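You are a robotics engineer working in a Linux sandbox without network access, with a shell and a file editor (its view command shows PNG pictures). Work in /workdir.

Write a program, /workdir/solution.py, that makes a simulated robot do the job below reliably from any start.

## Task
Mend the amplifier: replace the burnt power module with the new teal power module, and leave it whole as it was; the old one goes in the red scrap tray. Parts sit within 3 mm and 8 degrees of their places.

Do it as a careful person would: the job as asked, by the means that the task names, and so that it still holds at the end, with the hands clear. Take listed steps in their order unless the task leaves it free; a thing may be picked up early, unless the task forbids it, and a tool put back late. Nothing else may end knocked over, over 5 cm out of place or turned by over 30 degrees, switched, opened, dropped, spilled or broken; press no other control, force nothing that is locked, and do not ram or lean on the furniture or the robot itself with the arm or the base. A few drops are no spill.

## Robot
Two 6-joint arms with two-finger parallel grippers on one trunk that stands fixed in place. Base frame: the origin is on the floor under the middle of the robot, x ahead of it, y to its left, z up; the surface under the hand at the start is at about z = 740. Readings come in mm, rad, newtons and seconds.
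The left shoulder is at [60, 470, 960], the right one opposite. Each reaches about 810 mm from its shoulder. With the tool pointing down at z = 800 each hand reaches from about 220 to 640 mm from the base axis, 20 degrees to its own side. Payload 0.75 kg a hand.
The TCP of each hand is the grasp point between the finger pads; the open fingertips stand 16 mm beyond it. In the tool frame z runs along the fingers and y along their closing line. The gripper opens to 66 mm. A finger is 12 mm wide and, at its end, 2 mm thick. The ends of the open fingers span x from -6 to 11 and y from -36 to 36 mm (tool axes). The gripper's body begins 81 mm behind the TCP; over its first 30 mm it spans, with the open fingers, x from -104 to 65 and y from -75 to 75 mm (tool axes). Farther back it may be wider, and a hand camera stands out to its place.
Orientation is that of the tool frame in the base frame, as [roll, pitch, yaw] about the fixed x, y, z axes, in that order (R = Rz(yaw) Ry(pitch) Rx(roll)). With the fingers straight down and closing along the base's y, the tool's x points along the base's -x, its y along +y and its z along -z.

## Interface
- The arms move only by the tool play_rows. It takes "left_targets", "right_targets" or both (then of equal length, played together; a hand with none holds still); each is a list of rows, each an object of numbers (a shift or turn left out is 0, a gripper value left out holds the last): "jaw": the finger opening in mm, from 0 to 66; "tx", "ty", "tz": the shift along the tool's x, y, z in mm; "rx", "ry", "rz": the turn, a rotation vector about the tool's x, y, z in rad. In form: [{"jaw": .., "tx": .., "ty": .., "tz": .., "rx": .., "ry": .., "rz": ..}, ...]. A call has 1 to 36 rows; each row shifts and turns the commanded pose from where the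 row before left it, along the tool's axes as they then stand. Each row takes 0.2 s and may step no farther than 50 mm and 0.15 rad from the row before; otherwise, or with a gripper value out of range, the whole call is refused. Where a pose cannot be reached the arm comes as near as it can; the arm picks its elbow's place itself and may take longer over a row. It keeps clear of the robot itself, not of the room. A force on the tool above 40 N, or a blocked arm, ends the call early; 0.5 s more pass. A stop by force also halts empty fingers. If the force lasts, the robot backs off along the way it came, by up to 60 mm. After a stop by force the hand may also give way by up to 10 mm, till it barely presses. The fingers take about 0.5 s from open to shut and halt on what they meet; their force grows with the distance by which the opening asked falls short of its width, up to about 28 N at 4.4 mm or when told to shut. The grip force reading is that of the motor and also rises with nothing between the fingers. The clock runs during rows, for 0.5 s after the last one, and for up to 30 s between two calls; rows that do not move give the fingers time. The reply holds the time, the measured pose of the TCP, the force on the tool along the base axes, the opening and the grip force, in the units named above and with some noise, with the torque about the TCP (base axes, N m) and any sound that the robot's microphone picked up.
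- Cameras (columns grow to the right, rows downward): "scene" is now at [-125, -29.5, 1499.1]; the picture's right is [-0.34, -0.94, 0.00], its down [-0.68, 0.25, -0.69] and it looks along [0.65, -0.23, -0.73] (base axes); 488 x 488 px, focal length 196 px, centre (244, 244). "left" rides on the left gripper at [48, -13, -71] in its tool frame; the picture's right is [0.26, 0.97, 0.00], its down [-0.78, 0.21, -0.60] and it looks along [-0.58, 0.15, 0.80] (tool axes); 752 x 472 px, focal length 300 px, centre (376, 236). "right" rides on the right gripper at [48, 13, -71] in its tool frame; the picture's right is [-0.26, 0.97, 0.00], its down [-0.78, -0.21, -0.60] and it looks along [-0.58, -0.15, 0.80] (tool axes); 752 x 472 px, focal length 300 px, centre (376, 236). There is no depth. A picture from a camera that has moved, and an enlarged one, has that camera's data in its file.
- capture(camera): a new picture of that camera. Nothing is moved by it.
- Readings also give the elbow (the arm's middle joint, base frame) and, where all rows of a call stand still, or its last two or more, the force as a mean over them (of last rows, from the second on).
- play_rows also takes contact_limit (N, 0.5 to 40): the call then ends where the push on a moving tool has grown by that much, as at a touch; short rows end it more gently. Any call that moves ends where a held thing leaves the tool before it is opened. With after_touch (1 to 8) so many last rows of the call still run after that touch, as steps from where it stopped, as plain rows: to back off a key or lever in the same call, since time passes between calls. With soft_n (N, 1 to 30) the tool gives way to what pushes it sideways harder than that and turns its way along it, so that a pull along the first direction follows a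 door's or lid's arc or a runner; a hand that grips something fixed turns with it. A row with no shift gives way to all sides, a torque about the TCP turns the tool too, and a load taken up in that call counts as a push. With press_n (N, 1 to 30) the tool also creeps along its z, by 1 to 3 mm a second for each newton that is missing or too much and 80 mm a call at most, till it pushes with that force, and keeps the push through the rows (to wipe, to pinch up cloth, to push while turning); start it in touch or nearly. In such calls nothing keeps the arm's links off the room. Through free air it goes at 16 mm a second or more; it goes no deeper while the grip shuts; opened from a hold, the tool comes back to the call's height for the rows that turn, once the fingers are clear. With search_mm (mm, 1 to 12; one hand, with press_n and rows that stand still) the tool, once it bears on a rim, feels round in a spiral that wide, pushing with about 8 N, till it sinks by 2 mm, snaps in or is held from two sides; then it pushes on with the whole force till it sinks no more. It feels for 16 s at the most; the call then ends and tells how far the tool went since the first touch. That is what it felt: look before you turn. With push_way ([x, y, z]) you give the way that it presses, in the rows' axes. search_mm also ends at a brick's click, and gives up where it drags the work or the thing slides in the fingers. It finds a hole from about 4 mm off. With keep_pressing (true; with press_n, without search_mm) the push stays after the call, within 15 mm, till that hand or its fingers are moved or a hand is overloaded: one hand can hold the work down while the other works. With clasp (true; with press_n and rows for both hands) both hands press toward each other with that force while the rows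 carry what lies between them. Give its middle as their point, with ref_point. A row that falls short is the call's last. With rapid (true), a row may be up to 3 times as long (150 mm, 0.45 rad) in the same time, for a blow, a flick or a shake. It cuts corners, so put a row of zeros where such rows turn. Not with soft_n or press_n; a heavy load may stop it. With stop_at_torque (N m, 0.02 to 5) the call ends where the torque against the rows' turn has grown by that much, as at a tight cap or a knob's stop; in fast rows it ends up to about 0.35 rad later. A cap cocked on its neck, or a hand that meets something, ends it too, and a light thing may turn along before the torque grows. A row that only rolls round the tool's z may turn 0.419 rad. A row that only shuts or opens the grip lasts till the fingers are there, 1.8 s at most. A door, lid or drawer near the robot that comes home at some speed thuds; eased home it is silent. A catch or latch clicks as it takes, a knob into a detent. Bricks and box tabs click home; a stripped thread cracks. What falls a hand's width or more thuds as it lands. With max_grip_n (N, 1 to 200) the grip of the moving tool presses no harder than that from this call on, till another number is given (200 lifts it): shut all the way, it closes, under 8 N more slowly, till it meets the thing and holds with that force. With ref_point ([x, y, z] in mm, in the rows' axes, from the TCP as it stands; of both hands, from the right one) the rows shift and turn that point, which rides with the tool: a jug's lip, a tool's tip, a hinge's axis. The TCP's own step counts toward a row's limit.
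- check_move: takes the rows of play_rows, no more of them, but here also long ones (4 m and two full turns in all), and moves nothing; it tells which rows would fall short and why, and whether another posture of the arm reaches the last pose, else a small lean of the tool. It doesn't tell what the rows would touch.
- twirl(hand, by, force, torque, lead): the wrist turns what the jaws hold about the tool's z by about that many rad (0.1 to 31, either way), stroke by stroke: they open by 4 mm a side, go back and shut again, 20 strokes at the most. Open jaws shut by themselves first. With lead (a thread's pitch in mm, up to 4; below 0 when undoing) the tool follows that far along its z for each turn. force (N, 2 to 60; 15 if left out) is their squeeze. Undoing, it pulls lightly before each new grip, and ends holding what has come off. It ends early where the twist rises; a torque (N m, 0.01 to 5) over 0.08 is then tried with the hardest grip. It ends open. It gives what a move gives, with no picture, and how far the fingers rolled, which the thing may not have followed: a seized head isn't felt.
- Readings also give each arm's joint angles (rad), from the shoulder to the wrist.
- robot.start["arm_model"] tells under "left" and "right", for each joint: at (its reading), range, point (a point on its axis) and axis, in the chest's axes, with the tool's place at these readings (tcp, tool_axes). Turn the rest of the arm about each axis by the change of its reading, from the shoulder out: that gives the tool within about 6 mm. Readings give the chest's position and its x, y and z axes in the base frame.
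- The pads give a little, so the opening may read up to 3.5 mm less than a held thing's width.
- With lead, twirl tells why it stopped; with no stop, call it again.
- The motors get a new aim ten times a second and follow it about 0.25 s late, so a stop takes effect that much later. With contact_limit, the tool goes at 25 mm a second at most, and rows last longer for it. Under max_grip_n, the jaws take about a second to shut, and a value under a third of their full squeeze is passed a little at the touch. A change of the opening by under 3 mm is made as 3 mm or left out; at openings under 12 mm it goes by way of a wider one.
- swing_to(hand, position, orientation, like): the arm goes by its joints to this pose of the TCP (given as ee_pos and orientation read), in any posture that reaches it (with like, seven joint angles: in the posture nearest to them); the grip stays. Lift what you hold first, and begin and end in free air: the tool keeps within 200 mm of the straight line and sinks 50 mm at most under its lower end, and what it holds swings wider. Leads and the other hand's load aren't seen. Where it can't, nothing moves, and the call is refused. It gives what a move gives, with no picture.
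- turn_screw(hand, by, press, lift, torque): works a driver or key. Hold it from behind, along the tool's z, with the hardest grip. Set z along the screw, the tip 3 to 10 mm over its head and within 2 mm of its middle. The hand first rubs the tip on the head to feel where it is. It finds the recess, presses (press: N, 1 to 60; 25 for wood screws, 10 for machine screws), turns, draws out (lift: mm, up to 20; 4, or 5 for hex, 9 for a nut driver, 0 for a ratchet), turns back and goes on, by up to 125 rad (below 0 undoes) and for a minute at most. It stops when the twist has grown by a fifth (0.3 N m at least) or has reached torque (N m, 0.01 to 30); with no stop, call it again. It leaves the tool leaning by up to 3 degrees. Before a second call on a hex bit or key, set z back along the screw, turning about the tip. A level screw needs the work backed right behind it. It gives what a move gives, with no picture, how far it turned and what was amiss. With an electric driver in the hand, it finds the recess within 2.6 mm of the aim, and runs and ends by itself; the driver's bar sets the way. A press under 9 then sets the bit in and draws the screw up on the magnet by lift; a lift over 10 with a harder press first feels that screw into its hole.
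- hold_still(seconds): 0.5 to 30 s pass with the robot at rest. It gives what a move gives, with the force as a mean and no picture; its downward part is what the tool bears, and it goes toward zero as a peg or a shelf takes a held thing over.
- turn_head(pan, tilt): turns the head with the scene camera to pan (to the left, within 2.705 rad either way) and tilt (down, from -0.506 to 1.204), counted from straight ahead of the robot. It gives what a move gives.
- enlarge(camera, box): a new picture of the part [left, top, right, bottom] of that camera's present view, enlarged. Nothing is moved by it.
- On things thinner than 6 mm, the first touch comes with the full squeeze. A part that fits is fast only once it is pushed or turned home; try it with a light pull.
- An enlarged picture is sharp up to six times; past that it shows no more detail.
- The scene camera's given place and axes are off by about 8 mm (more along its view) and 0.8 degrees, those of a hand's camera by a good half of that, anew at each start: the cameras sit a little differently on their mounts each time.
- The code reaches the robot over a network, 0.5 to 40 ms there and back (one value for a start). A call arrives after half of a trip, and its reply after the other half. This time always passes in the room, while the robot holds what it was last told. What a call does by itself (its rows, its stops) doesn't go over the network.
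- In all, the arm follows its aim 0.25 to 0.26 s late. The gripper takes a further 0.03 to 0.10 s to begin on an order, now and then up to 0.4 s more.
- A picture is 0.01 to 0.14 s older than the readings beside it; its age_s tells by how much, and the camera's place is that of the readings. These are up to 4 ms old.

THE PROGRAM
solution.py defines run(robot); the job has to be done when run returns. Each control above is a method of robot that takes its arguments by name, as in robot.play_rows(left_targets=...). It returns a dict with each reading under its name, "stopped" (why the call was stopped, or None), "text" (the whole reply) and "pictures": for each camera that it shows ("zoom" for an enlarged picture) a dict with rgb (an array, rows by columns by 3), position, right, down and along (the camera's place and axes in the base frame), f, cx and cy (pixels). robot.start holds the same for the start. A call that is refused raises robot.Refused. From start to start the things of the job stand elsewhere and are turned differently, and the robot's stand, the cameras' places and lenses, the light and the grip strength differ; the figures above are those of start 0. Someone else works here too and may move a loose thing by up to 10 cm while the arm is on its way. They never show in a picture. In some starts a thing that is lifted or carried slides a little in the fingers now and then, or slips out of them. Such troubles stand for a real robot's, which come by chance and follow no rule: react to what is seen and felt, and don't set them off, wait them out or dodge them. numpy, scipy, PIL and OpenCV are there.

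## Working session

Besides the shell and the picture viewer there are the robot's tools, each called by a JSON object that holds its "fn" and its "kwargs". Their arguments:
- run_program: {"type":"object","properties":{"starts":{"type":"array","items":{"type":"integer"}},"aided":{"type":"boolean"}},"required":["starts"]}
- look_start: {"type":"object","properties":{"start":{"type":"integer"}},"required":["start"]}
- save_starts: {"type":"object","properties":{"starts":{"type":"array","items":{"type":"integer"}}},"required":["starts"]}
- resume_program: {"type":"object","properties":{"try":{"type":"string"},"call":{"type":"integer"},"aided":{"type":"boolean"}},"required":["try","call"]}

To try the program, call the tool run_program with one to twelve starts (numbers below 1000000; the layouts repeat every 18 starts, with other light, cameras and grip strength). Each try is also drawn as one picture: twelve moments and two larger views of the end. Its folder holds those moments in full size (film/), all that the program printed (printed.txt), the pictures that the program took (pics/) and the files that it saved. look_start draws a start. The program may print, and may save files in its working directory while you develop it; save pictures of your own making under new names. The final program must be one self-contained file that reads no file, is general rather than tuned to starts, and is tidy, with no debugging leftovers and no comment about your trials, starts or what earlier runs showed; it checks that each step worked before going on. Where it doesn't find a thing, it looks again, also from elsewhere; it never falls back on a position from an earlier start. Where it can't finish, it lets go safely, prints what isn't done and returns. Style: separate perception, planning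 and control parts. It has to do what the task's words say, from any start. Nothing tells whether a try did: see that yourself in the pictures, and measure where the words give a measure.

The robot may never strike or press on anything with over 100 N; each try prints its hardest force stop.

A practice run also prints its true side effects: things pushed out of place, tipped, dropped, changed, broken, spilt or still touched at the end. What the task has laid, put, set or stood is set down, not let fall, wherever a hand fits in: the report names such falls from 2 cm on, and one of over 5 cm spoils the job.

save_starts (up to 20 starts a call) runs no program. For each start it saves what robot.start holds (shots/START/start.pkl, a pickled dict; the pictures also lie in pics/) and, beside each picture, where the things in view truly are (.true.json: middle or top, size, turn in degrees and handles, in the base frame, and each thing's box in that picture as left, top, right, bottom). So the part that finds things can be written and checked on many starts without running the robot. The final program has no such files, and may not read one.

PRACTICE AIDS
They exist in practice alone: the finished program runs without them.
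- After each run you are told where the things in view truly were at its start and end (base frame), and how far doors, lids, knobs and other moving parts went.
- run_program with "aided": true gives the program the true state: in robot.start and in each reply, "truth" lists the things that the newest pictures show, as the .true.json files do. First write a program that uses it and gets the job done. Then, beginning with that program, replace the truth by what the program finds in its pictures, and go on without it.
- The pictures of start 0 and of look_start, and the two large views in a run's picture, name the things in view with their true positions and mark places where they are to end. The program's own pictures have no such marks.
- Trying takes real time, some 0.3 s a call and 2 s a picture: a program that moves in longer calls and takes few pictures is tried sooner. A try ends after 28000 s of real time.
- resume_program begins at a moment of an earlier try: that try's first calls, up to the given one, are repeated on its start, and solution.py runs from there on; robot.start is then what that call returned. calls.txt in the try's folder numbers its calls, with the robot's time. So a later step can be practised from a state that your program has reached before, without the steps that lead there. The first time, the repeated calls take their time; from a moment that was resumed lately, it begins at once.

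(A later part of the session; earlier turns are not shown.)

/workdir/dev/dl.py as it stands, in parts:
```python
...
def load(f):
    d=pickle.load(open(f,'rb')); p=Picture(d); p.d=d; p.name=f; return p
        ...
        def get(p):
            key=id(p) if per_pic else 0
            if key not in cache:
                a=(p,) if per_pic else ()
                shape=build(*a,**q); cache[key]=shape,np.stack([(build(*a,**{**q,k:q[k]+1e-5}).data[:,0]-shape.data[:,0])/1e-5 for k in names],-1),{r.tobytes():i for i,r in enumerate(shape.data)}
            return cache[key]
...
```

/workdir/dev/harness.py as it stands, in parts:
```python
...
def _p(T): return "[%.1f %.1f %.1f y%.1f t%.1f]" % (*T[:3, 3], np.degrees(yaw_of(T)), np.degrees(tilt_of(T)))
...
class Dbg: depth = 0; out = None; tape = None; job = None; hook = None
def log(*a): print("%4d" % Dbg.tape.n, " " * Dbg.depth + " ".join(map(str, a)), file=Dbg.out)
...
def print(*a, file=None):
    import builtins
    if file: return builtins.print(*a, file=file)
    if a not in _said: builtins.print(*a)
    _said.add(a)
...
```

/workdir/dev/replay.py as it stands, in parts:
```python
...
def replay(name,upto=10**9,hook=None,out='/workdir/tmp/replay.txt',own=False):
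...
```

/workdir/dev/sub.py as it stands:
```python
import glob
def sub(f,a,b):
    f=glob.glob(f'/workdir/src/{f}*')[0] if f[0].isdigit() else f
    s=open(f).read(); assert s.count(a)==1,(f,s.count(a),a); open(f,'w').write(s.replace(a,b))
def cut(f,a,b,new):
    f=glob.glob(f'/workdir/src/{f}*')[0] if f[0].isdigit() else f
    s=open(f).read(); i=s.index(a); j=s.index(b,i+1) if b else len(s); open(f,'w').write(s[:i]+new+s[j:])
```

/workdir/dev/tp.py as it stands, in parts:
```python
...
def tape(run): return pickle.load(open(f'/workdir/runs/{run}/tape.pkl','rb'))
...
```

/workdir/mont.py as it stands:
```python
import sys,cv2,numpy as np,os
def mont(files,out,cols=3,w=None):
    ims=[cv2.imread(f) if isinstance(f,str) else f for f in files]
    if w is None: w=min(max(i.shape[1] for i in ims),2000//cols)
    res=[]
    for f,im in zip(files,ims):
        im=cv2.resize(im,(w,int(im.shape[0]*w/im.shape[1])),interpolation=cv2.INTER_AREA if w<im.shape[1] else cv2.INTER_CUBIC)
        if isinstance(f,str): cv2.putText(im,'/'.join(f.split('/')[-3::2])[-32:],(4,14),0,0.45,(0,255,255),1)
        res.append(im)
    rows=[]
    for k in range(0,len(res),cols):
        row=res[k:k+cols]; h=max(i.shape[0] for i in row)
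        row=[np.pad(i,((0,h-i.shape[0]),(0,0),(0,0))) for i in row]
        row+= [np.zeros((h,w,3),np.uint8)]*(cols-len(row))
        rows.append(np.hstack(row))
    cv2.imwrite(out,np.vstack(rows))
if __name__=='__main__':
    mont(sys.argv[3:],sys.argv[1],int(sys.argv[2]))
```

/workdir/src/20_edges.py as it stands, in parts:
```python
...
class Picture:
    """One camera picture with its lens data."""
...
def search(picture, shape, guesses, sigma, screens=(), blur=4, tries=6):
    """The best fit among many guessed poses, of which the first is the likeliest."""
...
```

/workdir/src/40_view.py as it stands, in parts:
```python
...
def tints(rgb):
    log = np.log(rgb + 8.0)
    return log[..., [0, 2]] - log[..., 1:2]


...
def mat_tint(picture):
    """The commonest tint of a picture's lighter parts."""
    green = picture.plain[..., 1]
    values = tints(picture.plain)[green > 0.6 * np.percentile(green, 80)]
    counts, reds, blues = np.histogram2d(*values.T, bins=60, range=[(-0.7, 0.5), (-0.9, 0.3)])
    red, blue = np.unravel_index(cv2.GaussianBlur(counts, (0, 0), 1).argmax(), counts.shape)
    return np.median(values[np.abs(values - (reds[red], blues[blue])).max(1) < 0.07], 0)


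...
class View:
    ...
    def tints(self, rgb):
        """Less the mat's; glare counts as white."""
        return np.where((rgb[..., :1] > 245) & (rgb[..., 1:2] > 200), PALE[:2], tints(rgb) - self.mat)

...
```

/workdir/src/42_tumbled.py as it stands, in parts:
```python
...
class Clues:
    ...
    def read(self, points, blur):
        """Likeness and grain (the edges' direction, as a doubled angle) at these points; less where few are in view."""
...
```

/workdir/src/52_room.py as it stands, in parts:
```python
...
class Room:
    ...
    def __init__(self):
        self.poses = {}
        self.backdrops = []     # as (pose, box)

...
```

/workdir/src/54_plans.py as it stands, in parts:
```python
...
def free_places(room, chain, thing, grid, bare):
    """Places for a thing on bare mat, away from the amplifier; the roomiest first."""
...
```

```bash
cd /workdir; cat dev/L.sh; dev/L.sh 045_start189 0 130 | cut -c1-200 | head -120
```

```text
#!/bin/bash
# L.sh run from to [grep -v pattern]
awk -v a=$2 -v b=$3 '$1>=a && $1<=b' /workdir/runs/$1/log.txt | grep -v -E "${4:-r glide|jaws|let_go|back_off}" | sed -E 's/ F \[[^]]*\] w [0-9.]+//; s/ +/ /g' | cut -c1-135
 0 persist find the amplifier
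 0 get_ready
 2 l glide [278.9 298.3 1003.7 y0.2 t0.5] miss 1.1 1.7 -3.7 0.4 0.2 -0.2
 5 calibrate_camera
 6 calibrate_camera
 10 calibrate_joints lid [346.5 -32.3 802.0 y0.2 t0.0]
 12 spot lid [354.0 -16.1 804.7 y1.4 t2.7] (0.99, 339) 1 true(355 -30 810 y0 t0)
 12 offsets [-0.0 -0.2 0.2 1.0 2.5 -0.0] [343.8 -27.4 802.0 y1.1 t0.0] miss 0.0
 14 spot lid [342.6 -27.5 802.4 y1.2 t0.1] (1.0, 344) 1 true(355 -30 810 y0 t0)
 14 offsets [-0.0 -0.2 0.2 1.0 2.5 0.6] [343.8 -28.5 802.0 y0.5 t0.0] miss 0.2
 16 spot lid [342.5 -28.2 802.3 y0.6 t0.1] (0.95, 470) 1 true(355 -30 810 y0 t0)
 16 offsets [-0.0 0.2 -0.3 1.0 2.7 0.7] [344.5 -27.1 802.0 y0.5 t0.0] miss 0.4
 18 spot lid [344.0 -26.9 801.8 y0.5 t0.0] (0.99, 418) 1 true(355 -30 810 y0 t0)
 18 offsets [-0.0 0.2 -0.4 1.0 2.7 0.6] [344.3 -26.9 802.0 y0.5 t0.0] miss 0.4
 18 persist take off the lid
 18 set_aside lid
 18 observe lid
 21 spot lid [344.3 -26.8 801.8 y0.6 t0.2] (1.0, 419) 1 true(355 -30 810 y0 t0)
 21 pick lid
 22 grasp[0.0 2.8 21.5 y90.0 t0.0] w14 o28 True
 22 close_on lid grasp[0.0 2.8 21.5 y90.0 t0.0] w14 o28 True
 25 spot lid [344.1 -26.9 801.6 y0.6 t0.1] (0.97, 204) 1 true(355 -30 810 y0 t0)
 26 r settle [343.7 -23.3 857.9 y90.7 t0.1] miss 0.3 -0.8 0.2 0.1 -0.1 -0.0 True
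 29 r settle [344.3 -23.8 822.1 y90.6 t0.0] miss -0.2 -0.4 0.9 -0.0 0.0 0.1 True
 30 spot lid [344.3 -27.1 801.7 y0.6 t0.2] (0.89, 170) 1 true(355 -30 810 y0 t0)
 31 r settle [343.8 -24.3 821.9 y90.6 t0.1] miss 0.5 -0.0 1.3 0.1 -0.1 0.0 True
 32 unplug
 33 r lean 3 [344.4 -25.1 822.0 y90.6 t0.4] miss -0.3 0.6 -0.6 0.2 0.0 -0.0 pop
 33 lift T[344.1 -24.5 821.4 y90.6 t0.2]
 35 grip 0.0 0.2 1.6 0.4 -0.1 -0.0 load [343.2 -29.1 838.0 y0.5 t0.4] true(354 -32 846 y0 t1)
 35 park
 39 grip 0.0 0.2 1.5 0.4 -0.2 0.0 load [344.5 -27.1 826.3 y0.5 t0.3] true(356 -30 835 y0 t1)
 39 lower_onto [344.3 -27.1 801.7 y0.6 t0.0]
 41 r settle [344.8 -24.0 839.9 y90.5 t0.6] miss -0.4 -0.3 1.8 0.1 -0.2 0.0 True
 43 r lean -2 [344.2 -24.4 822.3 y90.6 t0.2] miss 0.2 0.0 -0.6 -0.2 0.2 -0.0 pop
 44 r lean -5 [344.1 -24.3 822.2 y90.5 t0.2] miss 0.3 -0.1 -0.6 -0.2 0.2 0.1 pop
 45 r lean -8 [344.1 -24.2 822.1 y90.6 t0.2] miss 0.3 -0.2 -0.5 -0.2 0.2 -0.0 pop
 48 set_aside lid
 48 observe lid
 51 spot lid [343.8 -26.7 803.0 y0.6 t0.2] (1.0, 325) 1 true(355 -30 811 y0 t0)
 51 pick lid
 52 grasp[0.0 2.8 21.5 y90.0 t0.0] w14 o28 True
 52 close_on lid grasp[0.0 2.8 21.5 y90.0 t0.0] w14 o28 True
 55 spot lid [344.1 -26.9 802.8 y0.5 t0.0] (0.96, 207) 1 true(355 -30 811 y0 t0)
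 56 r settle [342.8 -24.8 858.0 y90.6 t0.1] miss 1.3 0.7 1.2 0.1 -0.1 -0.1 True
 63 r settle [344.2 -24.6 823.1 y90.6 t0.3] miss -0.1 0.5 1.2 0.2 -0.2 -0.0 True
 64 spot lid [344.0 -27.0 802.9 y0.5 t0.2] (0.91, 179) 1 true(355 -30 811 y0 t0)
 64 r settle [344.2 -24.6 823.1 y90.6 t0.3] miss -0.3 0.4 1.3 0.2 -0.2 -0.1 True
 65 unplug
 66 r lean 3 [344.2 -25.0 823.0 y90.6 t0.6] miss -0.1 0.0 -0.4 0.1 0.1 -0.0
 67 r lean 6 [343.7 -25.7 823.4 y90.6 t0.8] miss 0.4 0.7 -0.7 0.2 -0.1 -0.0
 68 r lean 9 [343.9 -25.4 823.9 y90.6 t0.8] miss 0.2 0.4 -1.2 0.2 -0.1 -0.0
 69 r lean 12 [345.0 -24.2 824.4 y90.7 t0.3] miss -0.9 -0.8 -1.8 -0.1 0.3 -0.1
 70 r lean 15 [344.8 -24.8 825.7 y90.6 t0.6] miss -0.7 -0.2 -3.1 0.1 0.1 -0.0
 71 r lean 18 [345.2 -24.1 826.3 y90.7 t0.3] miss -1.1 -0.9 -3.7 -0.1 0.3 -0.1
 72 r lean 21 [345.1 -23.1 827.5 y90.6 t0.2] miss -1.0 -1.9 -4.8 -0.4 0.2 -0.0
 73 r lean 24 [346.3 -21.7 829.1 y90.6 t0.2] miss -2.2 -3.3 -6.5 -0.6 0.4 0.0
 73 !! unplug Trouble('the lid does not come loose')
 73 recover
 76 end_brace
 79 set_aside lid
 79 observe lid
 82 spot lid [344.7 -26.8 803.4 y0.5 t0.1] (0.99, 421) 1 true(356 -30 811 y0 t0)
 82 pick lid
 83 grasp[0.0 2.8 21.5 y90.0 t0.0] w14 o28 True
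 83 close_on lid grasp[0.0 2.8 21.5 y90.0 t0.0] w14 o28 True
 86 spot lid [344.8 -26.9 802.8 y0.4 t0.1] (0.97, 211) 1 true(356 -30 811 y0 t0)
 87 r settle [345.6 -23.4 859.8 y90.3 t0.1] miss -0.9 -0.7 -0.5 0.1 0.0 0.2 True
 90 r settle [344.5 -24.3 823.6 y90.3 t0.1] miss 0.2 0.1 0.6 0.1 0.0 0.1 True
 91 spot lid [344.9 -27.0 802.5 y0.5 t0.2] (0.9, 173) 1 true(356 -30 811 y0 t0)
 91 r settle [344.5 -24.3 823.6 y90.3 t0.1] miss 0.3 0.1 0.3 0.1 0.0 0.2 True
 92 unplug
 93 r lean 3 [344.8 -24.5 823.8 y90.3 t0.1] miss 0.0 0.1 -0.3 -0.0 -0.0 -0.0
 94 r lean 6 [344.8 -25.2 824.3 y90.3 t0.1] miss 0.0 0.8 -0.7 -0.0 -0.1 -0.1
 95 r lean 9 [344.9 -25.2 824.3 y90.3 t0.1] miss -0.1 0.8 -0.8 -0.1 -0.1 -0.1
 96 r lean 12 [344.7 -25.6 824.8 y90.4 t0.1] miss 0.1 1.2 -1.2 -0.0 -0.1 -0.1
 97 r lean 15 [345.5 -25.3 825.8 y90.5 t0.1] miss -0.7 0.9 -2.3 -0.0 -0.0 -0.2
 98 r lean 18 [345.7 -24.7 826.3 y90.5 t0.1] miss -0.9 0.3 -2.8 -0.1 0.1 -0.2
 99 r lean 21 [345.7 -23.5 827.9 y90.4 t0.3] miss -0.9 -0.9 -4.4 -0.4 -0.0 -0.1
 100 r lean 24 [346.2 -23.2 828.7 y90.4 t0.4] miss -1.4 -1.2 -5.1 -0.5 0.1 -0.1
 100 !! unplug Trouble('the lid does not come loose')
 100 recover
 103 end_brace
 106 set_aside lid
 106 observe lid
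 109 spot lid [345.1 -29.0 803.0 y0.4 t0.1] (1.0, 353) 1 true(355 -32 811 y0 t0)
 109 pick lid
 110 grasp[0.0 2.8 21.5 y90.0 t0.0] w14 o28 True
 110 close_on lid grasp[0.0 2.8 21.5 y90.0 t0.0] w14 o28 True
 113 spot lid [344.4 -29.2 802.9 y0.4 t0.0] (0.96, 202) 1 true(355 -32 811 y0 t0)
 114 r settle [344.2 -26.3 859.1 y90.4 t0.3] miss 0.2 -0.1 0.3 0.3 -0.1 0.0 True
 120 r settle [344.6 -26.6 825.0 y90.4 t0.3] miss -0.2 0.2 -0.6 0.2 -0.3 -0.0 True
 121 spot lid [344.6 -29.4 802.9 y0.4 t0.2] (0.93, 178) 1 true(355 -32 811 y0 t0)
 121 r settle [344.6 -26.6 825.0 y90.4 t0.3] miss -0.0 -0.0 -0.6 0.2 -0.3 0.0 True
 122 unplug
 123 r lean 3 [344.7 -26.4 825.3 y90.4 t0.3] miss 0.0 -0.1 -0.3 0.1 0.0 -0.0
 124 r lean 6 [345.9 -24.4 827.6 y90.4 t0.2] miss -1.2 -2.1 -2.6 -0.2 0.4 0.0
 125 r lean 9 [345.4 -25.1 828.0 y90.4 t0.1] miss -0.7 -1.4 -3.0 -0.1 0.2 0.0
 126 r lean 12 [345.6 -24.9 828.4 y90.4 t0.1] miss -0.9 -1.6 -3.4 -0.1 0.2 -0.0
 127 r lean 15 [345.4 -24.6 828.8 y90.3 t0.1] miss -0.7 -1.9 -3.8 -0.3 0.2 0.1
 128 r lean 18 [346.3 -23.7 830.6 y90.4 t0.3] miss -1.6 -2.8 -5.6 -0.4 0.5 0.0
 129 r lean 21 [346.6 -23.3 831.1 y90.4 t0.4] miss -1.9 -3.2 -6.1 -0.5 0.5 0.0
 130 r lean 24 [347.0 -22.8 832.7 y90.4 t0.5] miss -2.3 -3.7 -7.7 -0.6 0.5 0.0
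 130 !! unplug Trouble('the lid does not come loose')
 130 recover
 130 end_brace
```

View /workdir/runs/045_start189/film.png

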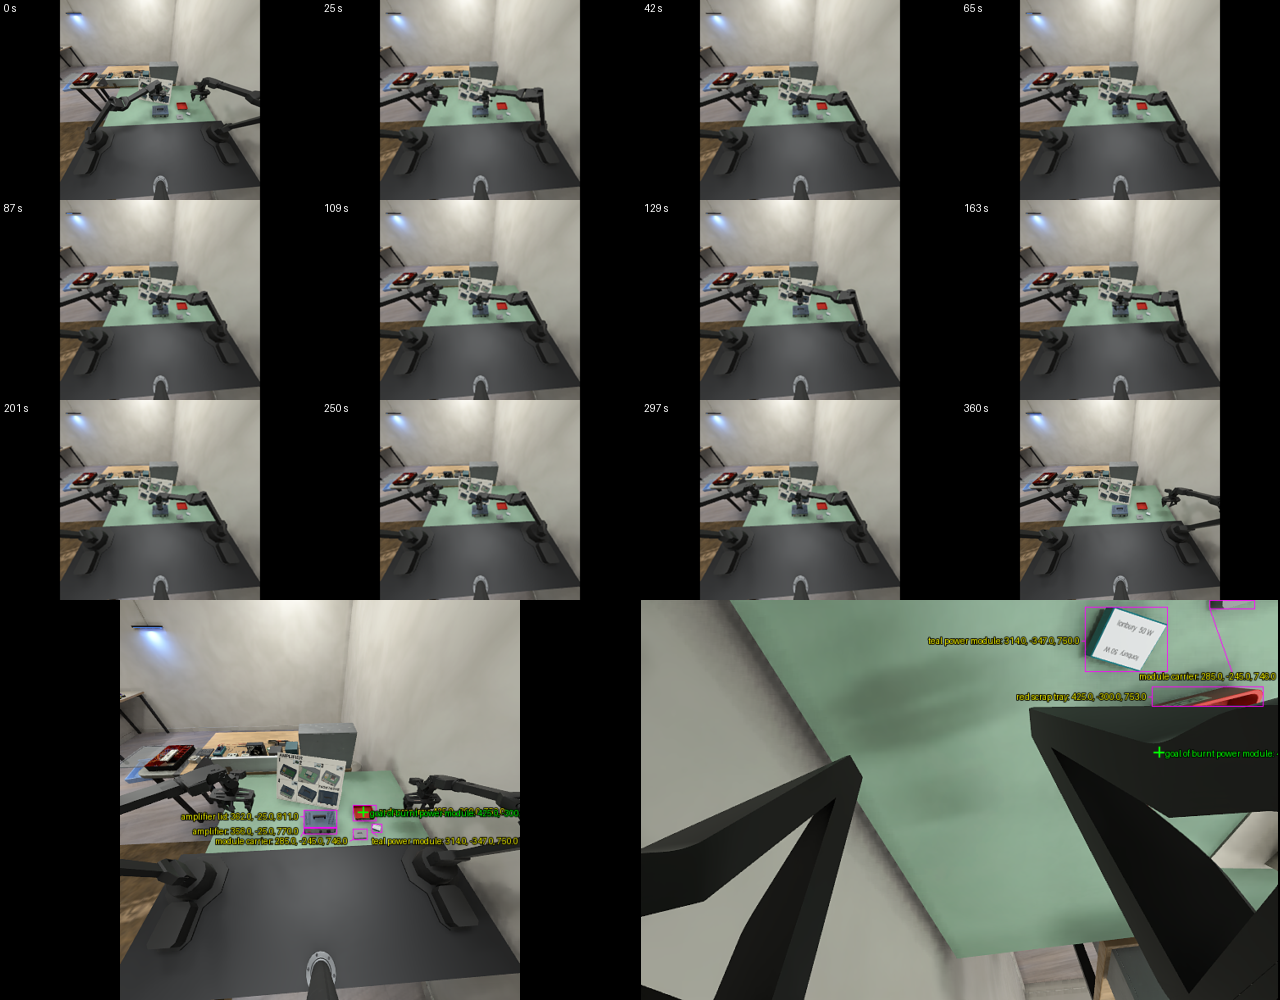

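```bash
cd /workdir; cat dev/replay.py; cat dev/dl.py | head -50; cat dev/harness.py; sed -n 33,42p runs/045_start189/calls.txt | cut -c1-200
```

```text
"""replay a try offline with the present sources: replay(run, upto) -> namespace"""
import glob,sys,io
def replay(name,upto=10**9,hook=None,out='/workdir/tmp/replay.txt',own=False):
    src=open(f'/workdir/runs/{name}/solution.py').read() if own else ''.join(open(f).read()+'\n\n' for f in sorted(glob.glob('/workdir/src/*.py')))+open('/workdir/dev/harness.py').read()
    import types; m=types.ModuleType('sol'); sys.modules['sol']=m; g=m.__dict__; exec(compile(src,'sol','exec'),g)
    g['Dbg'].hook=hook
    class Stop:
        Refused=type('Refused',(Exception,),{})
        def __bool__(s): return False
        def __getattr__(s,n): raise SystemExit('stop')
    try: g['run'](Stop(),f'/workdir/runs/{name}',upto,out)
    except SystemExit as e: print('replay:',e)
    return m
import glob,pickle,sys,os
sys.path.insert(0,'/workdir')
from mont import mont
for _f in sorted(glob.glob('/workdir/src/*.py')): exec(compile(open(_f).read(),_f,'exec'))
np.set_printoptions(precision=2,suppress=True,linewidth=200)
def load(f):
    d=pickle.load(open(f,'rb')); p=Picture(d); p.d=d; p.name=f; return p
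def draw(p,items,k=1,gamma=1):
    im=(255*(p.rgb[:,:,::-1]/255.)**gamma).astype('u1'); im=cv2.resize(im,None,fx=k,fy=k,interpolation=cv2.INTER_CUBIC)
    for n,it in enumerate(items):
        shape,seen=it[:2]; rows=shape.visible(seen,it[2] if len(it)>2 else ())
        for u in p.project(carry(seen,rows[:,0])):
            if abs(u).max()<1e4: cv2.circle(im,(int((u[0]*k-.5)*16),int((u[1]*k-.5)*16)),12,[(0,0,255),(255,0,255),(0,255,255),(255,128,0)][n%4],-1,cv2.LINE_AA,4)
    return im
def rect(p,seen,z,x0,x1,y0,y1,res,gamma=1,grid=10,axes=(0,1,2)):
    xs=np.arange(x0,x1,res)+res/2; ys=np.arange(y0,y1,res)+res/2
    X,Y=np.meshgrid(xs,ys,indexing='ij'); P=np.zeros(X.shape+(3,)); P[...,axes[0]]=X; P[...,axes[1]]=Y; P[...,axes[2]]=z
    im=sample(p.plain,p.project(carry(seen,P)))[:,:,::-1]; im=(255*(im/255.)**gamma).astype('u1').copy()
    if grid:
        for x in range(int(np.ceil(x0/grid))*grid,int(x1),grid):
            v=int((x-x0)/res); cv2.line(im,(0,v),(12,v),(0,0,255),1); cv2.putText(im,str(x),(14,v+4),0,.4,(0,0,255),1)
            for y in range(int(np.ceil(y0/grid))*grid,int(y1),grid): cv2.circle(im,(int((y-y0)/res),v),1,(0,0,255),-1)
        for y in range(int(np.ceil(y0/grid))*grid,int(y1),grid):
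            u=int((y-y0)/res); cv2.line(im,(u,0),(u,12),(0,0,255),1); cv2.putText(im,str(y),(u-10,24),0,.4,(0,0,255),1)
    return im
def dsix(T): s=six(T); s[3:]=np.degrees(s[3:]); return s
def read_pose(r,h='right'):
    T=np.eye(4); T[:3,:3]=Rotation.from_euler('xyz',r[h+'_orientation']).as_matrix(); T[:3,3]=r[h+'_ee_pos']; return T

CAM0=np.eye(4); CAM0[:3,:3]=Rotation.from_matrix(np.array([[-0.256,0.967,0],[-0.776,-0.2055,-0.597],[-0.577,-0.153,0.802]]).T).as_matrix(); CAM0[:3,3]=[48,12.8,-70.9]
def fit_params(build,q0,obs,fixed=(),iters=4,reach=3,verbose=True,sigma=None,per_pic=False):
    """obs: list of [pictures, seen, screens, (prior)]"""
    q=dict(q0); names=[k for k in q if k not in fixed]; sigma=spread(20,5) if sigma is None else sigma
    for it in range(iters):
        cache={}
        def get(p):
            key=id(p) if per_pic else 0
            if key not in cache:
                a=(p,) if per_pic else ()
                shape=build(*a,**q); cache[key]=shape,np.stack([(build(*a,**{**q,k:q[k]+1e-5}).data[:,0]-shape.data[:,0])/1e-5 for k in names],-1),{r.tobytes():i for i,r in enumerate(shape.data)}
            return cache[key]
        H=np.eye(len(names))*1.; g=np.zeros(len(names)); shares=[]
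        for o in obs:
            prior=o[3] if len(o)>3 else o[1]
            fit=refine([(p,get(p)[0]) for p in o[0]],o[1],prior,sigma,o[2],(5,3,3)); o[1]=fit.seen; shares.append(fit.share); seen=o[1]
            Js=[];Ms=[];Ws=[]
            for p in o[0]:
                shape,D,key=get(p)
                rows=shape.visible(seen,o[2]); idx=np.array([key[r.tobytes()] for r in rows])
                pts,px,n=project_edges(p,rows,seen[:3,:3],seen[:3,3]); keep=p.inside(px,8)


# ======================= development harness (not part of the program) =======================
import os, sys, pickle, time, traceback
np.set_printoptions(precision=1, suppress=True, linewidth=220, floatmode="fixed")
class Tape:
    """Records all replies; can replay the first calls of an earlier try."""
    def __init__(s, robot, source=None, upto=10**9):
        s.robot, s.n, s.tape, s.source, s.upto, s.truth = robot, 0, [], source, upto, {}
        s.Refused = robot.Refused if robot else type("Refused", (Exception,), {})
        if source: s.old = pickle.load(open(source + "/tape.pkl", "rb"))
        s.start = s.dress(s.old[0], 0) if source else robot.start
        s.keep("start", {}, s.start)
    def dress(s, rec, n):
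        r = dict(rec[2]); r["pictures"] = {k: {**v, "rgb": cv2.imdecode(v["png"], 1)} for k, v in r.get("pictures", {}).items()}; return r
    def keep(s, name, kw, r):
        q = dict(r); q["pictures"] = {k: {**{a: b for a, b in v.items() if a != "rgb"}, "png": v["png"] if "png" in v else cv2.imencode(".png", np.ascontiguousarray(v["rgb"]))[1]} for k, v in (r.get("pictures") or {}).items()}
        s.tape.append((name, kw, q))
        for t in r.get("truth") or []:
            if "centre" in t: s.truth[t["name"]] = (s.n, t)
    def __getattr__(s, name):
        def call(**kw):
            s.n += 1
            if s.source and s.n <= s.upto:
                if s.n >= len(s.old): raise SystemExit("end of tape")
                if s.old[s.n][0] != name: raise SystemExit(f"tape differs at {s.n}: {s.old[s.n][0]} / {name}")
                if "refused" in s.old[s.n][2]: s.tape.append(s.old[s.n]); raise s.Refused(s.old[s.n][2]["refused"])
                r = s.dress(s.old[s.n], s.n)
            else:
                try: r = getattr(s.robot, name)(**kw)
                except s.Refused as e:
                    s.tape.append((name, kw, {"refused": str(e)})); raise
            s.keep(name, kw, r); return r
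        return call
TRUE = {"the lid": "amplifier lid", "the amplifier": "amplifier", "the new module": "teal power module", "the burnt module": "burnt power module",
        "the heat sink": "heat sink", "the scrap tray": "red scrap tray", "the carrier": "module carrier"}
def _p(T): return "[%.1f %.1f %.1f y%.1f t%.1f]" % (*T[:3, 3], np.degrees(yaw_of(T)), np.degrees(tilt_of(T)))
def _t(T): return _p(T @ DOWN)
def _d(v): v = np.array(v); v[3:] = np.degrees(v[3:]); return " ".join("%.1f" % x for x in v)
def _f(v):
    if isinstance(v, Thing): return v.name[4:]
    if isinstance(v, np.ndarray) and v.shape == (4, 4): return _p(v) if v[2, 2] > 0 else "T" + _t(v)
    if isinstance(v, Grasp): return f"grasp{_t(v.tool)} w{v.width} o{v.opening} {v.fits_case}"
    if isinstance(v, (int, float, bool, str, np.floating, np.bool_, type(None))): return str(v)
    return "."
class Dbg: depth = 0; out = None; tape = None; job = None; hook = None
def log(*a): print("%4d" % Dbg.tape.n, " " * Dbg.depth + " ".join(map(str, a)), file=Dbg.out)
def _wrap(owner, name, after=None, enter=True):
    fn = owner[name] if isinstance(owner, dict) else getattr(owner, name)
    def w(*a, **k):
        if enter: log(name, *[x for x in map(_f, a) if x != "."]); Dbg.depth += 1
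        try: r = fn(*a, **k)
        except Exception as e:
            if not getattr(e, "told", 0): log("!!", name, repr(e)[:300]); e.told = 1
            raise
        finally: Dbg.depth -= enter
        if after: after(r, *a, **k)
        return r
    if isinstance(owner, dict): owner[name] = w
    else: setattr(owner, name, w)
def _arm(tag):
    def after(r, arm, goal=None, *a, **k):
        goal = a[-1] if tag == "glide" and a else goal
        log(arm.side[0], tag, *([a[0]] if tag == "lean" else []), _t(arm.tool), "miss", _d(gap(goal, arm.tool)) if isinstance(goal, np.ndarray) else "", "F", arm.force.round().astype(int), "w", arm.opening, *([r] if r is not None else []), *(arm.sounds[-1:] if tag == "lean" else []))
    return after
def _truth(thing):
    n, t = Dbg.tape.truth.get(TRUE[thing.name], (None, None))
    return "" if t is None or n != Dbg.tape.n else "true(%.0f %.0f %.0f y%.0f t%.0f)" % (*t["centre"], wrap(t["yaw"] + 90, 180), t["tilt"])
_said = set()
def print(*a, file=None):
    import builtins
    if file: return builtins.print(*a, file=file)
    if a not in _said: builtins.print(*a)
    _said.add(a)
def install():
    for n in ("glide", "settle", "lean", "jaws"): _wrap(Arm, n, _arm(n), False)
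    for n, v in list(vars(Job).items()):
        if callable(v) and n not in ("__init__", "run", "guesses", "measure", "varied"): _wrap(Job, n)
    for n, v in list(vars(Hand).items()):
        if callable(v) and n not in ("__init__", "look", "travel", "check_grip", "confirm", "first_reachable", "can_go", "choose_grasp"): _wrap(Hand, n)
    _wrap(Hand, "check_grip", lambda r, h: log("grip", _d(six(h.grasp.tool @ h.grip)), "load", _p(h.load), _truth(h.held)), False)
    _wrap(Hand, "confirm", None, False)
    def loc(r, v, thing, *a, **k): v.best = max(getattr(v, "best", (0, 0)), (round(r.share, 2), r.count)); v.fits = getattr(v, "fits", []) + [(thing, r)]
    _wrap(View, "locate", loc, False)
    def spot(r, v, thing, *a, **k):
        log("spot", _f(thing), _f(r), v.best, len(v.fits), _truth(thing)); v.best = (0, 0)
        if Dbg.hook: Dbg.hook(v, thing, r)
    _wrap(View, "best_fit", lambda r, *a, **k: spot(r.pose if r else None, *a, **k), False)
    g = globals()
    _wrap(g, "confirmed_pose", lambda r, t, v, f: log("spot", _f(t), "AGREED", _f(r), [(_f(a), round(float(s), 2)) for a, s in f[:1]]), False)
    _wrap(Room, "can_lie", lambda r, room, t, at: r or sys._getframe(2).f_code.co_name != "measure" or log("spot", _f(t), "CANNOT LIE", room.clearance(carry(at, body_points(t)), t)), False)
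    _wrap(Hand, "choose_grasp", lambda r, *a: log(_f(r)), False)
    _wrap(Arm, "can_follow", lambda r, a, g: r or log("cannot follow", _f(g[-1])), False)
    _wrap(g, "fit_offsets", lambda r, *a: log("offsets", np.degrees(r[0]), _p(r[1]), "miss %.1f" % r[2]), False)
_run = run
def run(robot, source=None, upto=10**9, out="log.txt"):
    source, upto = (source, upto) if source else globals().get("RESUME", (None, 0))
    Dbg.out = open(out, "w", buffering=1); Dbg.tape = Tape(robot, source, upto); install()
    try:
        Dbg.job = Job(Dbg.tape); Dbg.job.run()
    except Exception:
        log(traceback.format_exc()); print(traceback.format_exc()[-400:])
    finally:
        if robot: pickle.dump(Dbg.tape.tape, open("tape.pkl", "wb"))
        log("cpu", time.process_time())
33 34.5 s play_rows
34 36.2 s play_rows
35 36.2 s capture
36 36.5 s enlarge
37 36.6 s check_move
38 37.5 s play_rows
39 37.5 s capture
40 38.7 s play_rows
41 39.6 s play_rows
42 40.9 s play_rows
```

```bash
cd /workdir; cat > dev/t79.py <<'EOF'
import sys; from replay import replay
import numpy as np, cv2, itertools
m=replay(sys.argv[1],int(sys.argv[2]))
job=m.Dbg.job; g=m.__dict__
for k,v in job.room.poses.items(): print(k.name,m._p(v))
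print('backdrops',job.room.backdrops)
h=job.head; print('bare',h.bare.mean())
pic=[v for n,kw,q in m.Dbg.tape.tape for k,v in q.get('pictures',{}).items() if kw.get('camera')=='scene']
ims=[cv2.imdecode(v['png'],1)[:,:,::-1] for v in pic]
for v,im in zip(pic,ims): print(m.mat_tint(m.Picture({**v,'rgb':im[:,:,::-1]})))
b=cv2.resize((h.bare*255).astype('u1')[::-1,::-1],None,fx=2.5,fy=2.5,interpolation=0)
from mont import mont
H=max(i.shape[0] for i in ims+[b])
out=np.hstack([np.pad(i,((0,H-i.shape[0]),(0,0),(0,0))) for i in [ims[0],ims[-1],np.dstack([b]*3)]])
cv2.imwrite('tmp/v.png',out)
hand=job.right
print(len(list(m.free_places(job.room,hand.chain,hand.held,h.grid,h.bare))))
EOF
PYTHONPATH=$PYTHONPATH:dev:. python3 dev/t79.py 045_start189 37
```

```text
replay: stop
the amplifier [344.3 -27.1 799.7 y0.6 t0.0]
the heat sink [344.6 -55.1 772.1 y0.6 t0.0]
the burnt module [344.6 -55.1 772.3 y0.6 t0.0]
the scrap tray [413.8 -292.2 766.0 y0.3 t0.0]
the new module [304.0 -337.5 760.3 y-26.5 t0.0]
the carrier [276.1 -238.0 752.0 y0.3 t0.0]
backdrops [(array([[   0.9,    0.3,    0.3,  451.8],
       [  -0.3,    1.0,   -0.1, -143.4],
       [  -0.3,    0.0,    1.0,  740.0],
       [   0.0,    0.0,    0.0,    1.0]]), ((0, -10, 0), (100, np.float64(406.3029961516924), 290)))]
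bare 0.3866677989130435
[-0.2 -0.2]
[ 0.0 -0.1]
0
```

View /workdir/tmp/v.png

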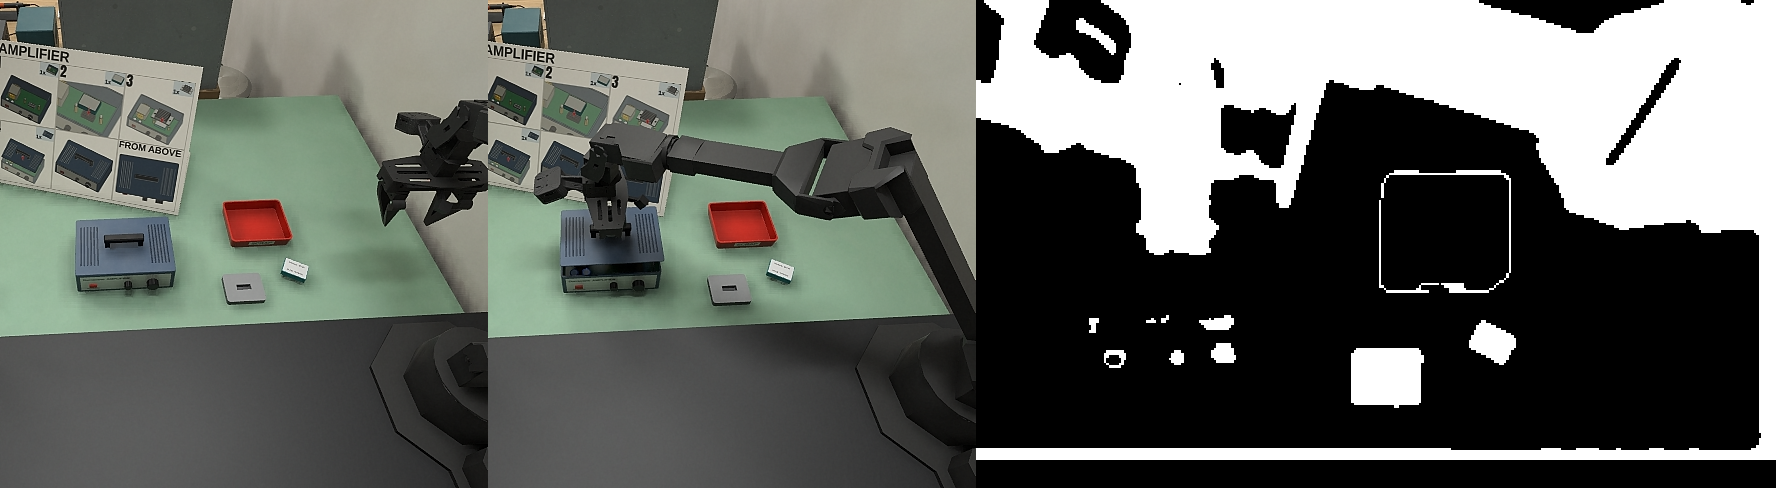

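```bash
cd /workdir; ls runs/*/tape.pkl | wc -l; df -h . | tail -1; cat > dev/t80.py <<'EOF'
from dl import *
def peak(rgb,lean):
    green=rgb[...,1]
    values=tints(rgb)[green>0.6*np.percentile(green,80)]
    counts,reds,blues=np.histogram2d(*values.T,bins=60,range=[(-0.7,0.5),(-0.9,0.3)])
    c=cv2.GaussianBlur(counts,(0,0),1)*np.exp(-lean*(reds[:-1,None]+blues[:-1]))
    red,blue=np.unravel_index(c.argmax(),c.shape)
    return np.median(values[np.abs(values-(reds[red],blues[blue])).max(1)<0.07],0)
leans=(0,3,5,7,10)
bad={}
for f in sorted(glob.glob('runs/04[15]_*/tape.pkl'))+sorted(glob.glob('runs/03[0-9]_*/tape.pkl'))[::4]:
    tape=pickle.load(open(f,'rb')); per={}
    for n,kw,q in tape:
        for k,v in q.get('pictures',{}).items():
            cam=kw.get('camera',k)
            if (cam=='scene')!=(k=='zoom') or (cam=='scene' and n=='start'): continue
            if len(per.get(cam,[]))>14: continue
            rgb=Picture({**v,'rgb':cv2.imdecode(v['png'],1)}).plain[::2,::2]
            per.setdefault(cam,[]).append([peak(rgb,l) for l in leans])
    for cam,v in per.items():
        v=np.array(v); med=np.median(v[:,2],0)
        e=np.linalg.norm(v-med,axis=-1)>0.06
        b=bad.setdefault(cam,[0,0,[]]); b[0]+=len(v); b[1]=b[1]+e.sum(0); b[2].append(med)
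        if e[:,2].any(): print(f,cam,med,v[e[:,2],2])
for cam,b in bad.items(): print(cam,b[0],b[1],np.min(b[2],0),np.max(b[2],0))
EOF
PYTHONPATH=$PYTHONPATH:dev:. python3 dev/t80.py
```

```text
180
/dev/vda        252G   16G   67G  19% /
right 645 [6 0 0 0 5] [-0.34 -0.27] [-0.08 -0.1 ]
left 199 [18  0  0  8 41] [-0.24 -0.25] [-0.08 -0.14]
scene 168 [7 0 0 0 3] [-0.23 -0.25] [-0.1  -0.13]
```

```bash
cd /workdir; cat > tmp/ed.py <<'EOF'
from sub import *
sub('40','''    """The commonest tint of a picture's lighter parts."""''','''    """The commonest tint of a picture's lighter parts; greenish ones count for more."""''')
sub('40','''    red, blue = np.unravel_index(cv2.GaussianBlur(counts, (0, 0), 1).argmax(), counts.shape)
''','''    counts = cv2.GaussianBlur(counts, (0, 0), 1) * np.exp(-4 * (reds[1:, None] + blues[1:]))
    red, blue = np.unravel_index(counts.argmax(), counts.shape)
''')
EOF
PYTHONPATH=$PYTHONPATH:dev:. python3 tmp/ed.py
cat > tmp/un.py <<'EOF'
import glob,re
for f in sorted(glob.glob('runs/04[15]_*/log.txt')):
    L=open(f).read().split('\n'); what=None
    for i,l in enumerate(L):
        m=re.search(r'pick (\w+)',l)
        if m: what=m[1]
        if re.search(r'^\s*\d+\s+unplug',l):
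            z0=None; s=[]
            for k in L[i+1:]:
                m=re.search(r'r lean (\d+) \[.*?\] miss (\S+) (\S+) (\S+) .*F \[(.*?)\]',k)
                if not m: break
                s.append('%.1f'%-float(m[4])+('*' if 'pop' in k else '')); F=m[5]
            print(f[5:17],what,' '.join(s),F)
EOF
python3 tmp/un.py | sort -k2,2 -s | cut -c1-150
```

```text
045_start181 burnt -0.4 -0.3 0.1 1.7 1.8 2.0 2.2 2.7 3.2 3.5 50.7*  3  3 -5
045_start182 burnt -0.1 0.3 1.0 1.4 1.6 1.9 2.3 2.8 3.9 4.7 43.5*  1  0 -6
045_start183 burnt -0.1 0.5 1.2 1.6 1.9 2.1 2.9 3.3 3.5 4.7 50.1* -1 -1 -7
045_start184 burnt 0.1 0.4 0.8 1.9 2.2 2.2 3.4 4.3 4.7 5.3 45.4*  0  1 -7
045_start185 burnt 0.2 0.4 0.5 1.0 1.7 2.1 2.3 2.6 3.0 4.3 46.8*  0  0 -5
045_start186 burnt -0.1 0.2 0.4 0.7 1.2 1.7 2.1 3.6 4.5 30.5*  0 -1 -6
045_start187 burnt -0.2 -0.0 0.1 0.4 0.7 1.0 1.2 1.4 1.8 2.6 3.3 3.8   8   6 -22
045_start188 burnt 0.4 0.9 1.9 2.1 2.3 2.6 2.8 3.4 4.3 5.1 44.5* -1 -1 -6
045_start190 burnt 0.7 0.8 1.1 1.5 1.8 2.5 2.9 3.5 4.2 46.6* -1 -1 -6
045_start191 burnt 0.1 0.3 0.5 1.2 1.4 1.7 2.1 2.4 2.9 3.3 4.9 5.4 46.8*  2  1 -5
045_start192 burnt 0.0 0.2 0.4 0.6 1.0 1.4 1.9 2.6 4.5 5.0 46.7* -1 -2 -5
041_start147 heat 1.8* 10 10 -6
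041_start148 heat 2.7*  7  9 -7
041_start149 heat 3.0* -1 -2 -7
041_start150 heat 3.6* -3 -5 -8
041_start151 heat 2.5*  0  1 -7
041_start152 heat 2.2*  9 11 -5
041_start153 heat 2.4*  2  2 -6
041_start154 heat 0.1 4.7* 13 14 -7
041_start155 heat 0.3* -1 -2 -6
041_start156 heat 2.7*  9 11 -7
041_start157 heat 3.4*  6  7 -7
041_start158 heat 1.5*  6  7 -7
045_start181 heat 2.7*  9  8 -7
045_start182 heat 3.2*  1  1 -8
045_start183 heat 2.8* -3 -4 -6
045_start184 heat 2.4* -2 -2 -8
045_start185 heat 3.4*  9 11 -6
045_start185 heat 0.5 1.2 4.3 12.0  1  1 -6
045_start186 heat 0.3 4.3*  9 10 -7
045_start187 heat 3.0*  8 11 -6
045_start188 heat 2.7*  2  2 -8
045_start190 heat 3.3*  3  2 -6
045_start191 heat 2.7*  0 -1 -7
045_start192 heat 2.7*  5  7 -6
041_start147 lid -0.3 -0.3 7.7*  2  2 -8
041_start148 lid 0.2 9.1* 11 16 -5
041_start149 lid 0.5*  0  0 -8
041_start150 lid 0.2*  0 -2 -8
041_start151 lid 0.1 5.7*  4  5 -8
041_start152 lid 2.4* -2 -1 -8
041_start153 lid 2.9*  9 11 -5
041_start154 lid 0.2 5.1* -1  0 -8
041_start155 lid 0.2 2.8* -3 -4 -7
041_start156 lid 4.6* -2  0 -7
041_start157 lid -0.1 6.3* 11 10 -5
041_start158 lid -0.1*  5  6 -5
045_start181 lid 0.3 0.6 5.3 9.4 -2 -2 -9
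045_start182 lid 2.5* -1 -1 -7
045_start183 lid 2.9* -2 -2 -9
045_start184 lid 2.7* 14 17 -5
045_start185 lid 6.2*  0  0 -9
045_start186 lid 1.2*  6  7 -1
045_start187 lid 0.2*  5  6 -7
045_start188 lid 0.3*  2  3 -7
045_start189 lid 0.6*  0  0 -8
045_start189 lid 0.4 0.7 1.2 1.8 3.1 3.7 4.8 6.5   3   6 -20
045_start189 lid 0.3 0.7 0.8 1.2 2.3 2.8 4.4 5.1   7  10 -18
045_start189 lid 0.3 2.6 3.0 3.4 3.8 5.6 6.1 7.7   4   6 -18
045_start189 lid 0.3 0.5 0.7 1.8 2.2 2.6 4.5 4.9   4   6 -17
045_start189 lid 0.3 1.6 2.0 2.5 3.0 4.2 4.9 5.9   3   5 -20
045_start189 lid 1.1 2.6 3.3 4.3 4.8 4.8 5.8 6.2   8  14 -19
045_start189 lid 1.4 1.7 2.2 3.1 5.2 6.0 7.8 8.9  13  20 -17
045_start189 lid 0.2 0.2 0.5 1.2 1.5 2.3 3.2 3.8  12  21 -15
045_start189 lid 0.3 0.4 1.0 1.3 3.2 4.5 5.8 7.6   3   3 -18
045_start190 lid 0.1 3.4*  0 -1 -7
045_start191 lid 2.8* -1  0 -7
045_start192 lid 0.1 5.5* -2  0 -8
```

```bash
cd /workdir; grep -n '!!\|CANNOT\|AGREED' runs/045_*/log.txt | grep -v start189 | cut -c1-210; dev/L.sh 045_start181 270 368 | head -90
```

```text
runs/045_start181/log.txt:326: 276     !! confirm Trouble('the lid is no longer seen where it was')
runs/045_start185/log.txt:84:  76     !! glide Trouble('stopped in row 5 (right hand): the held thing left the tool; the commanded pose is now the measured one')
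runs/045_start186/log.txt:265: 230     !! confirm Trouble('the heat sink is no longer seen where it was')
runs/045_start187/log.txt:164: 143     !! lean Trouble('stopped in row 2 (right hand): the arm was blocked; the commanded pose is now the measured one')
runs/045_start187/log.txt:183: 161    spot burnt module CANNOT LIE -15.423161313655214
runs/045_start187/log.txt:184: 161    spot burnt module CANNOT LIE -15.363699717216377
runs/045_start187/log.txt:185: 161    spot burnt module AGREED [403.4 -56.2 777.2 y-177.6 t16.0] [('[403.5 -55.8 776.5 y-177.2 t16.1]', 1.21)]
runs/045_start187/log.txt:239: 204    spot new module AGREED [342.8 -173.3 760.2 y-171.9 t28.8] [('[343.5 -172.9 759.0 y-170.7 t27.9]', 1.18)]
runs/045_start191/log.txt:87:  74    !! glide Trouble('stopped in row 6 (right hand): the held thing left the tool; the commanded pose is now the measured one')
runs/045_start191/log.txt:103:  88    spot heat sink AGREED T[382.6 -104.6 788.9 y0.5 t87.6] [('T[382.8 -103.7 787.9 y2.0 t86.1]', 0.65)]
runs/045_start191/log.txt:114: 101     !! confirm Trouble('the heat sink is no longer seen where it was')
runs/045_start191/log.txt:127: 113    spot heat sink AGREED T[381.2 -97.7 786.5 y3.1 t60.5] [('T[382.2 -96.8 785.6 y4.9 t61.8]', 1.03)]
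runs/045_start191/log.txt:144: 133    !! glide Trouble('stopped in row 8 (right hand): the held thing left the tool; the commanded pose is now the measured one')
runs/045_start191/log.txt:160: 147    spot heat sink AGREED [442.6 -222.5 755.5 y179.6 t24.5] [('[442.8 -222.5 754.6 y179.2 t24.5]', 1.16)]
runs/045_start191/log.txt:356: 307     !! confirm Trouble('the heat sink is no longer seen where it was')
runs/045_start192/log.txt:88:  76    !! glide Trouble('stopped in row 10 (right hand): the held thing left the tool; the commanded pose is now the measured one')
runs/045_start192/log.txt:104:  90    spot heat sink AGREED [351.6 -195.4 748.0 y-40.7 t12.0] [('[351.6 -196.4 748.4 y-40.6 t12.5]', 1.18)]
 272 spot lid [398.3 -490.5 749.4 y-0.2 t0.4] (0.97, 444) 1 true(387 -490 756 y0 t0)
 272 pick lid
 273 grasp[0.0 0.4 21.9 y90.0 t15.0] w14 o28 True
 273 close_on lid grasp[0.0 0.4 21.9 y90.0 t15.0] w14 o28 True
 276 spot lid None (0.1, 228) 1 true(436 -550 756 y4 t0)
 276 !! confirm Trouble('the lid is no longer seen where it was')
 276 recover
 276 end_brace
 279 fit lid
 279 gauge_case lid
 279 observe amplifier
 282 spot amplifier [467.2 -29.4 799.9 y0.7 t0.2] (0.97, 319) 1 true(450 -30 770 y1 t0)
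 283 grasp[0.0 0.4 21.9 y90.0 t15.0] w14 o28 True
 285 spot amplifier [467.7 -29.7 800.4 y0.8 t0.1] (1.0, 180) 1 true(450 -30 770 y1 t0)
 285 observe lid
 288 spot lid [448.0 -550.3 749.1 y3.8 t0.3] (1.0, 273) 3 true(436 -550 756 y4 t0)
 288 pick lid
 289 grasp[0.0 2.8 21.5 y90.0 t0.0] w14 o28 True
 289 close_on lid grasp[0.0 2.8 21.5 y90.0 t0.0] w14 o28 True
 292 spot lid [448.1 -550.4 748.6 y3.9 t0.5] (0.99, 245) 1 true(436 -550 756 y4 t0)
 294 r settle [447.2 -547.5 803.2 y93.7 t0.3] miss 0.7 -0.2 2.0 0.0 -0.3 0.1 True
 302 r settle [447.8 -547.7 768.6 y93.7 t0.5] miss 0.1 0.1 1.6 0.1 -0.5 0.1 True
 303 spot lid [448.0 -550.6 748.7 y3.8 t0.3] (0.93, 229) 1 true(436 -550 756 y4 t0)
 303 r settle [447.8 -547.7 768.6 y93.7 t0.5] miss 0.0 -0.1 1.7 0.1 -0.5 0.0 True
 304 lift T[447.5 -547.6 768.6 y93.7 t0.7]
 306 grip 0.2 -0.2 1.7 0.3 -0.9 -0.0 load [443.1 -550.1 827.0 y3.7 t0.8] true(432 -550 834 y4 t1)
 306 park
 310 grip 0.2 -0.2 1.7 0.3 -0.9 -0.0 load [373.2 -409.2 777.4 y0.0 t0.4] true(362 -409 785 y0 t0)
 310 lower_onto [370.0 -410.0 748.4 y0.0 t0.0]
 311 r settle [371.4 -406.4 788.5 y90.1 t0.7] miss -1.4 -0.6 -0.4 0.0 0.3 -0.0 True
 313 r lean -2 [369.3 -406.6 768.2 y90.0 t1.2] miss 0.8 -0.3 -0.0 0.0 -0.2 0.0 snap
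 314 r lean -5 [369.4 -406.8 768.1 y90.0 t1.2] miss 0.7 -0.2 0.1 -0.1 -0.2 0.0 snap
 315 r lean -8 [369.4 -406.8 768.1 y90.1 t1.1] miss 0.7 -0.1 0.1 -0.2 -0.2 -0.1 snap
 318 fit lid
 318 gauge_case lid
 318 observe amplifier
 321 spot amplifier [467.3 -29.7 799.9 y0.7 t0.2] (0.95, 217) 1 true(450 -30 770 y1 t0)
 322 grasp[0.0 0.4 21.9 y90.0 t15.0] w14 o28 True
 324 spot amplifier [467.6 -29.6 800.2 y0.8 t0.2] (1.0, 153) 1 true(450 -30 770 y1 t0)
 324 observe lid
 327 spot lid [369.3 -410.3 748.8 y-0.0 t0.2] (0.97, 379) 1 true(357 -410 756 y0 t0)
 327 pick lid
 328 grasp[0.0 0.4 21.9 y90.0 t15.0] w14 o28 True
 328 close_on lid grasp[0.0 0.4 21.9 y90.0 t15.0] w14 o28 True
 331 spot lid [369.6 -409.5 749.3 y0.0 t0.3] (1.0, 240) 1 true(357 -410 756 y0 t0)
 331 r settle [368.7 -418.5 806.3 y90.4 t14.9] miss 0.9 0.2 -1.3 0.1 0.2 -0.3 True
 333 r settle [369.6 -409.3 770.5 y90.2 t14.9] miss -0.0 0.1 0.7 0.1 -0.2 -0.2 True
 334 spot lid [369.7 -409.6 748.9 y0.1 t0.4] (0.92, 223) 1 true(357 -410 756 y0 t0)
 334 r settle [369.6 -409.3 770.5 y90.2 t14.9] miss 0.1 0.1 0.4 0.1 -0.2 -0.0 True
 335 lift T[369.0 -409.6 770.3 y90.1 t15.2]
 337 grip 0.2 -0.3 0.6 0.1 -0.8 -0.1 load [365.3 -410.6 829.6 y0.1 t0.6] true(354 -411 837 y0 t0)
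 337 seat lid [0.0 0.0 2.0 y0.0 t0.0]
 339 r settle [467.1 -29.2 850.2 y90.9 t14.8] miss 0.6 0.3 -0.6 0.1 -0.3 -0.2 True
 340 grip 0.2 -0.2 0.4 0.1 -0.9 0.0 load [466.9 -29.9 828.6 y1.1 t0.3] true(456 -30 837 y1 t0)
 345 r settle [467.3 -29.0 836.5 y90.5 t14.6] miss 0.5 0.0 1.3 0.4 -0.7 0.1 True
 346 grip 0.2 -0.2 0.4 0.1 -0.9 0.0 load [466.9 -29.8 814.9 y0.7 t0.8] true(456 -30 823 y0 t1)
 346 r settle [467.3 -29.0 836.5 y90.5 t14.6] miss 0.5 0.0 0.3 0.4 -0.7 0.1 True
 346 push_home [467.6 -29.6 802.2 y0.8 t0.0]
 347 r lean -1 [468.4 -28.9 831.2 y90.5 t14.8] miss -0.7 -0.1 2.3 0.1 -0.0 0.2
 348 r lean -1 [468.1 -29.1 828.5 y90.5 t14.8] miss -0.9 0.1 -0.3 0.1 0.0 0.2
 349 r lean -1 [468.1 -28.4 827.3 y90.8 t14.9] miss -1.1 -0.5 -1.8 -0.0 0.2 -0.1
 350 r lean -1 [468.1 -28.5 827.0 y90.7 t14.9] miss -1.5 -0.8 -2.7 -0.0 0.3 0.0
 351 r lean -4 [468.0 -28.6 824.4 y90.7 t15.2] miss -1.7 -1.0 -0.4 -0.3 0.3 0.0
 352 r lean -4 [468.0 -28.6 824.4 y90.7 t15.2] miss -1.7 -1.0 -0.7 -0.3 0.3 0.0
 353 r lean -7 [468.0 -28.7 824.5 y90.6 t15.3] miss -1.7 -0.9 -0.7 -0.4 0.5 0.1
 354 r lean -10 [467.9 -28.7 824.5 y90.7 t15.3] miss -1.6 -0.9 -0.7 -0.4 0.5 0.0
 355 r lean -13 [467.7 -28.8 824.5 y90.7 t15.3] miss -1.4 -0.8 -0.7 -0.4 0.4 0.1
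 356 r lean -16 [467.1 -29.3 824.3 y90.7 t15.2] miss -0.8 -0.3 -0.6 -0.3 0.3 0.0
 357 r lean -19 [467.1 -29.5 823.9 y90.7 t15.1] miss -0.8 -0.1 -0.2 -0.2 0.4 0.0
 358 r lean -22 [467.6 -29.8 822.4 y90.8 t15.1] miss -1.3 0.2 1.3 -0.2 0.5 -0.1 snap
 361 fit lid
 361 observe lid
 364 spot lid [466.8 -30.0 801.8 y0.8 t0.2] (1.0, 375) 1 true(456 -30 810 y1 t0)
 364 persist draw the hands back
 364 withdraw
 364 recover
 364 end_brace
 368 cpu 32.696904898
```

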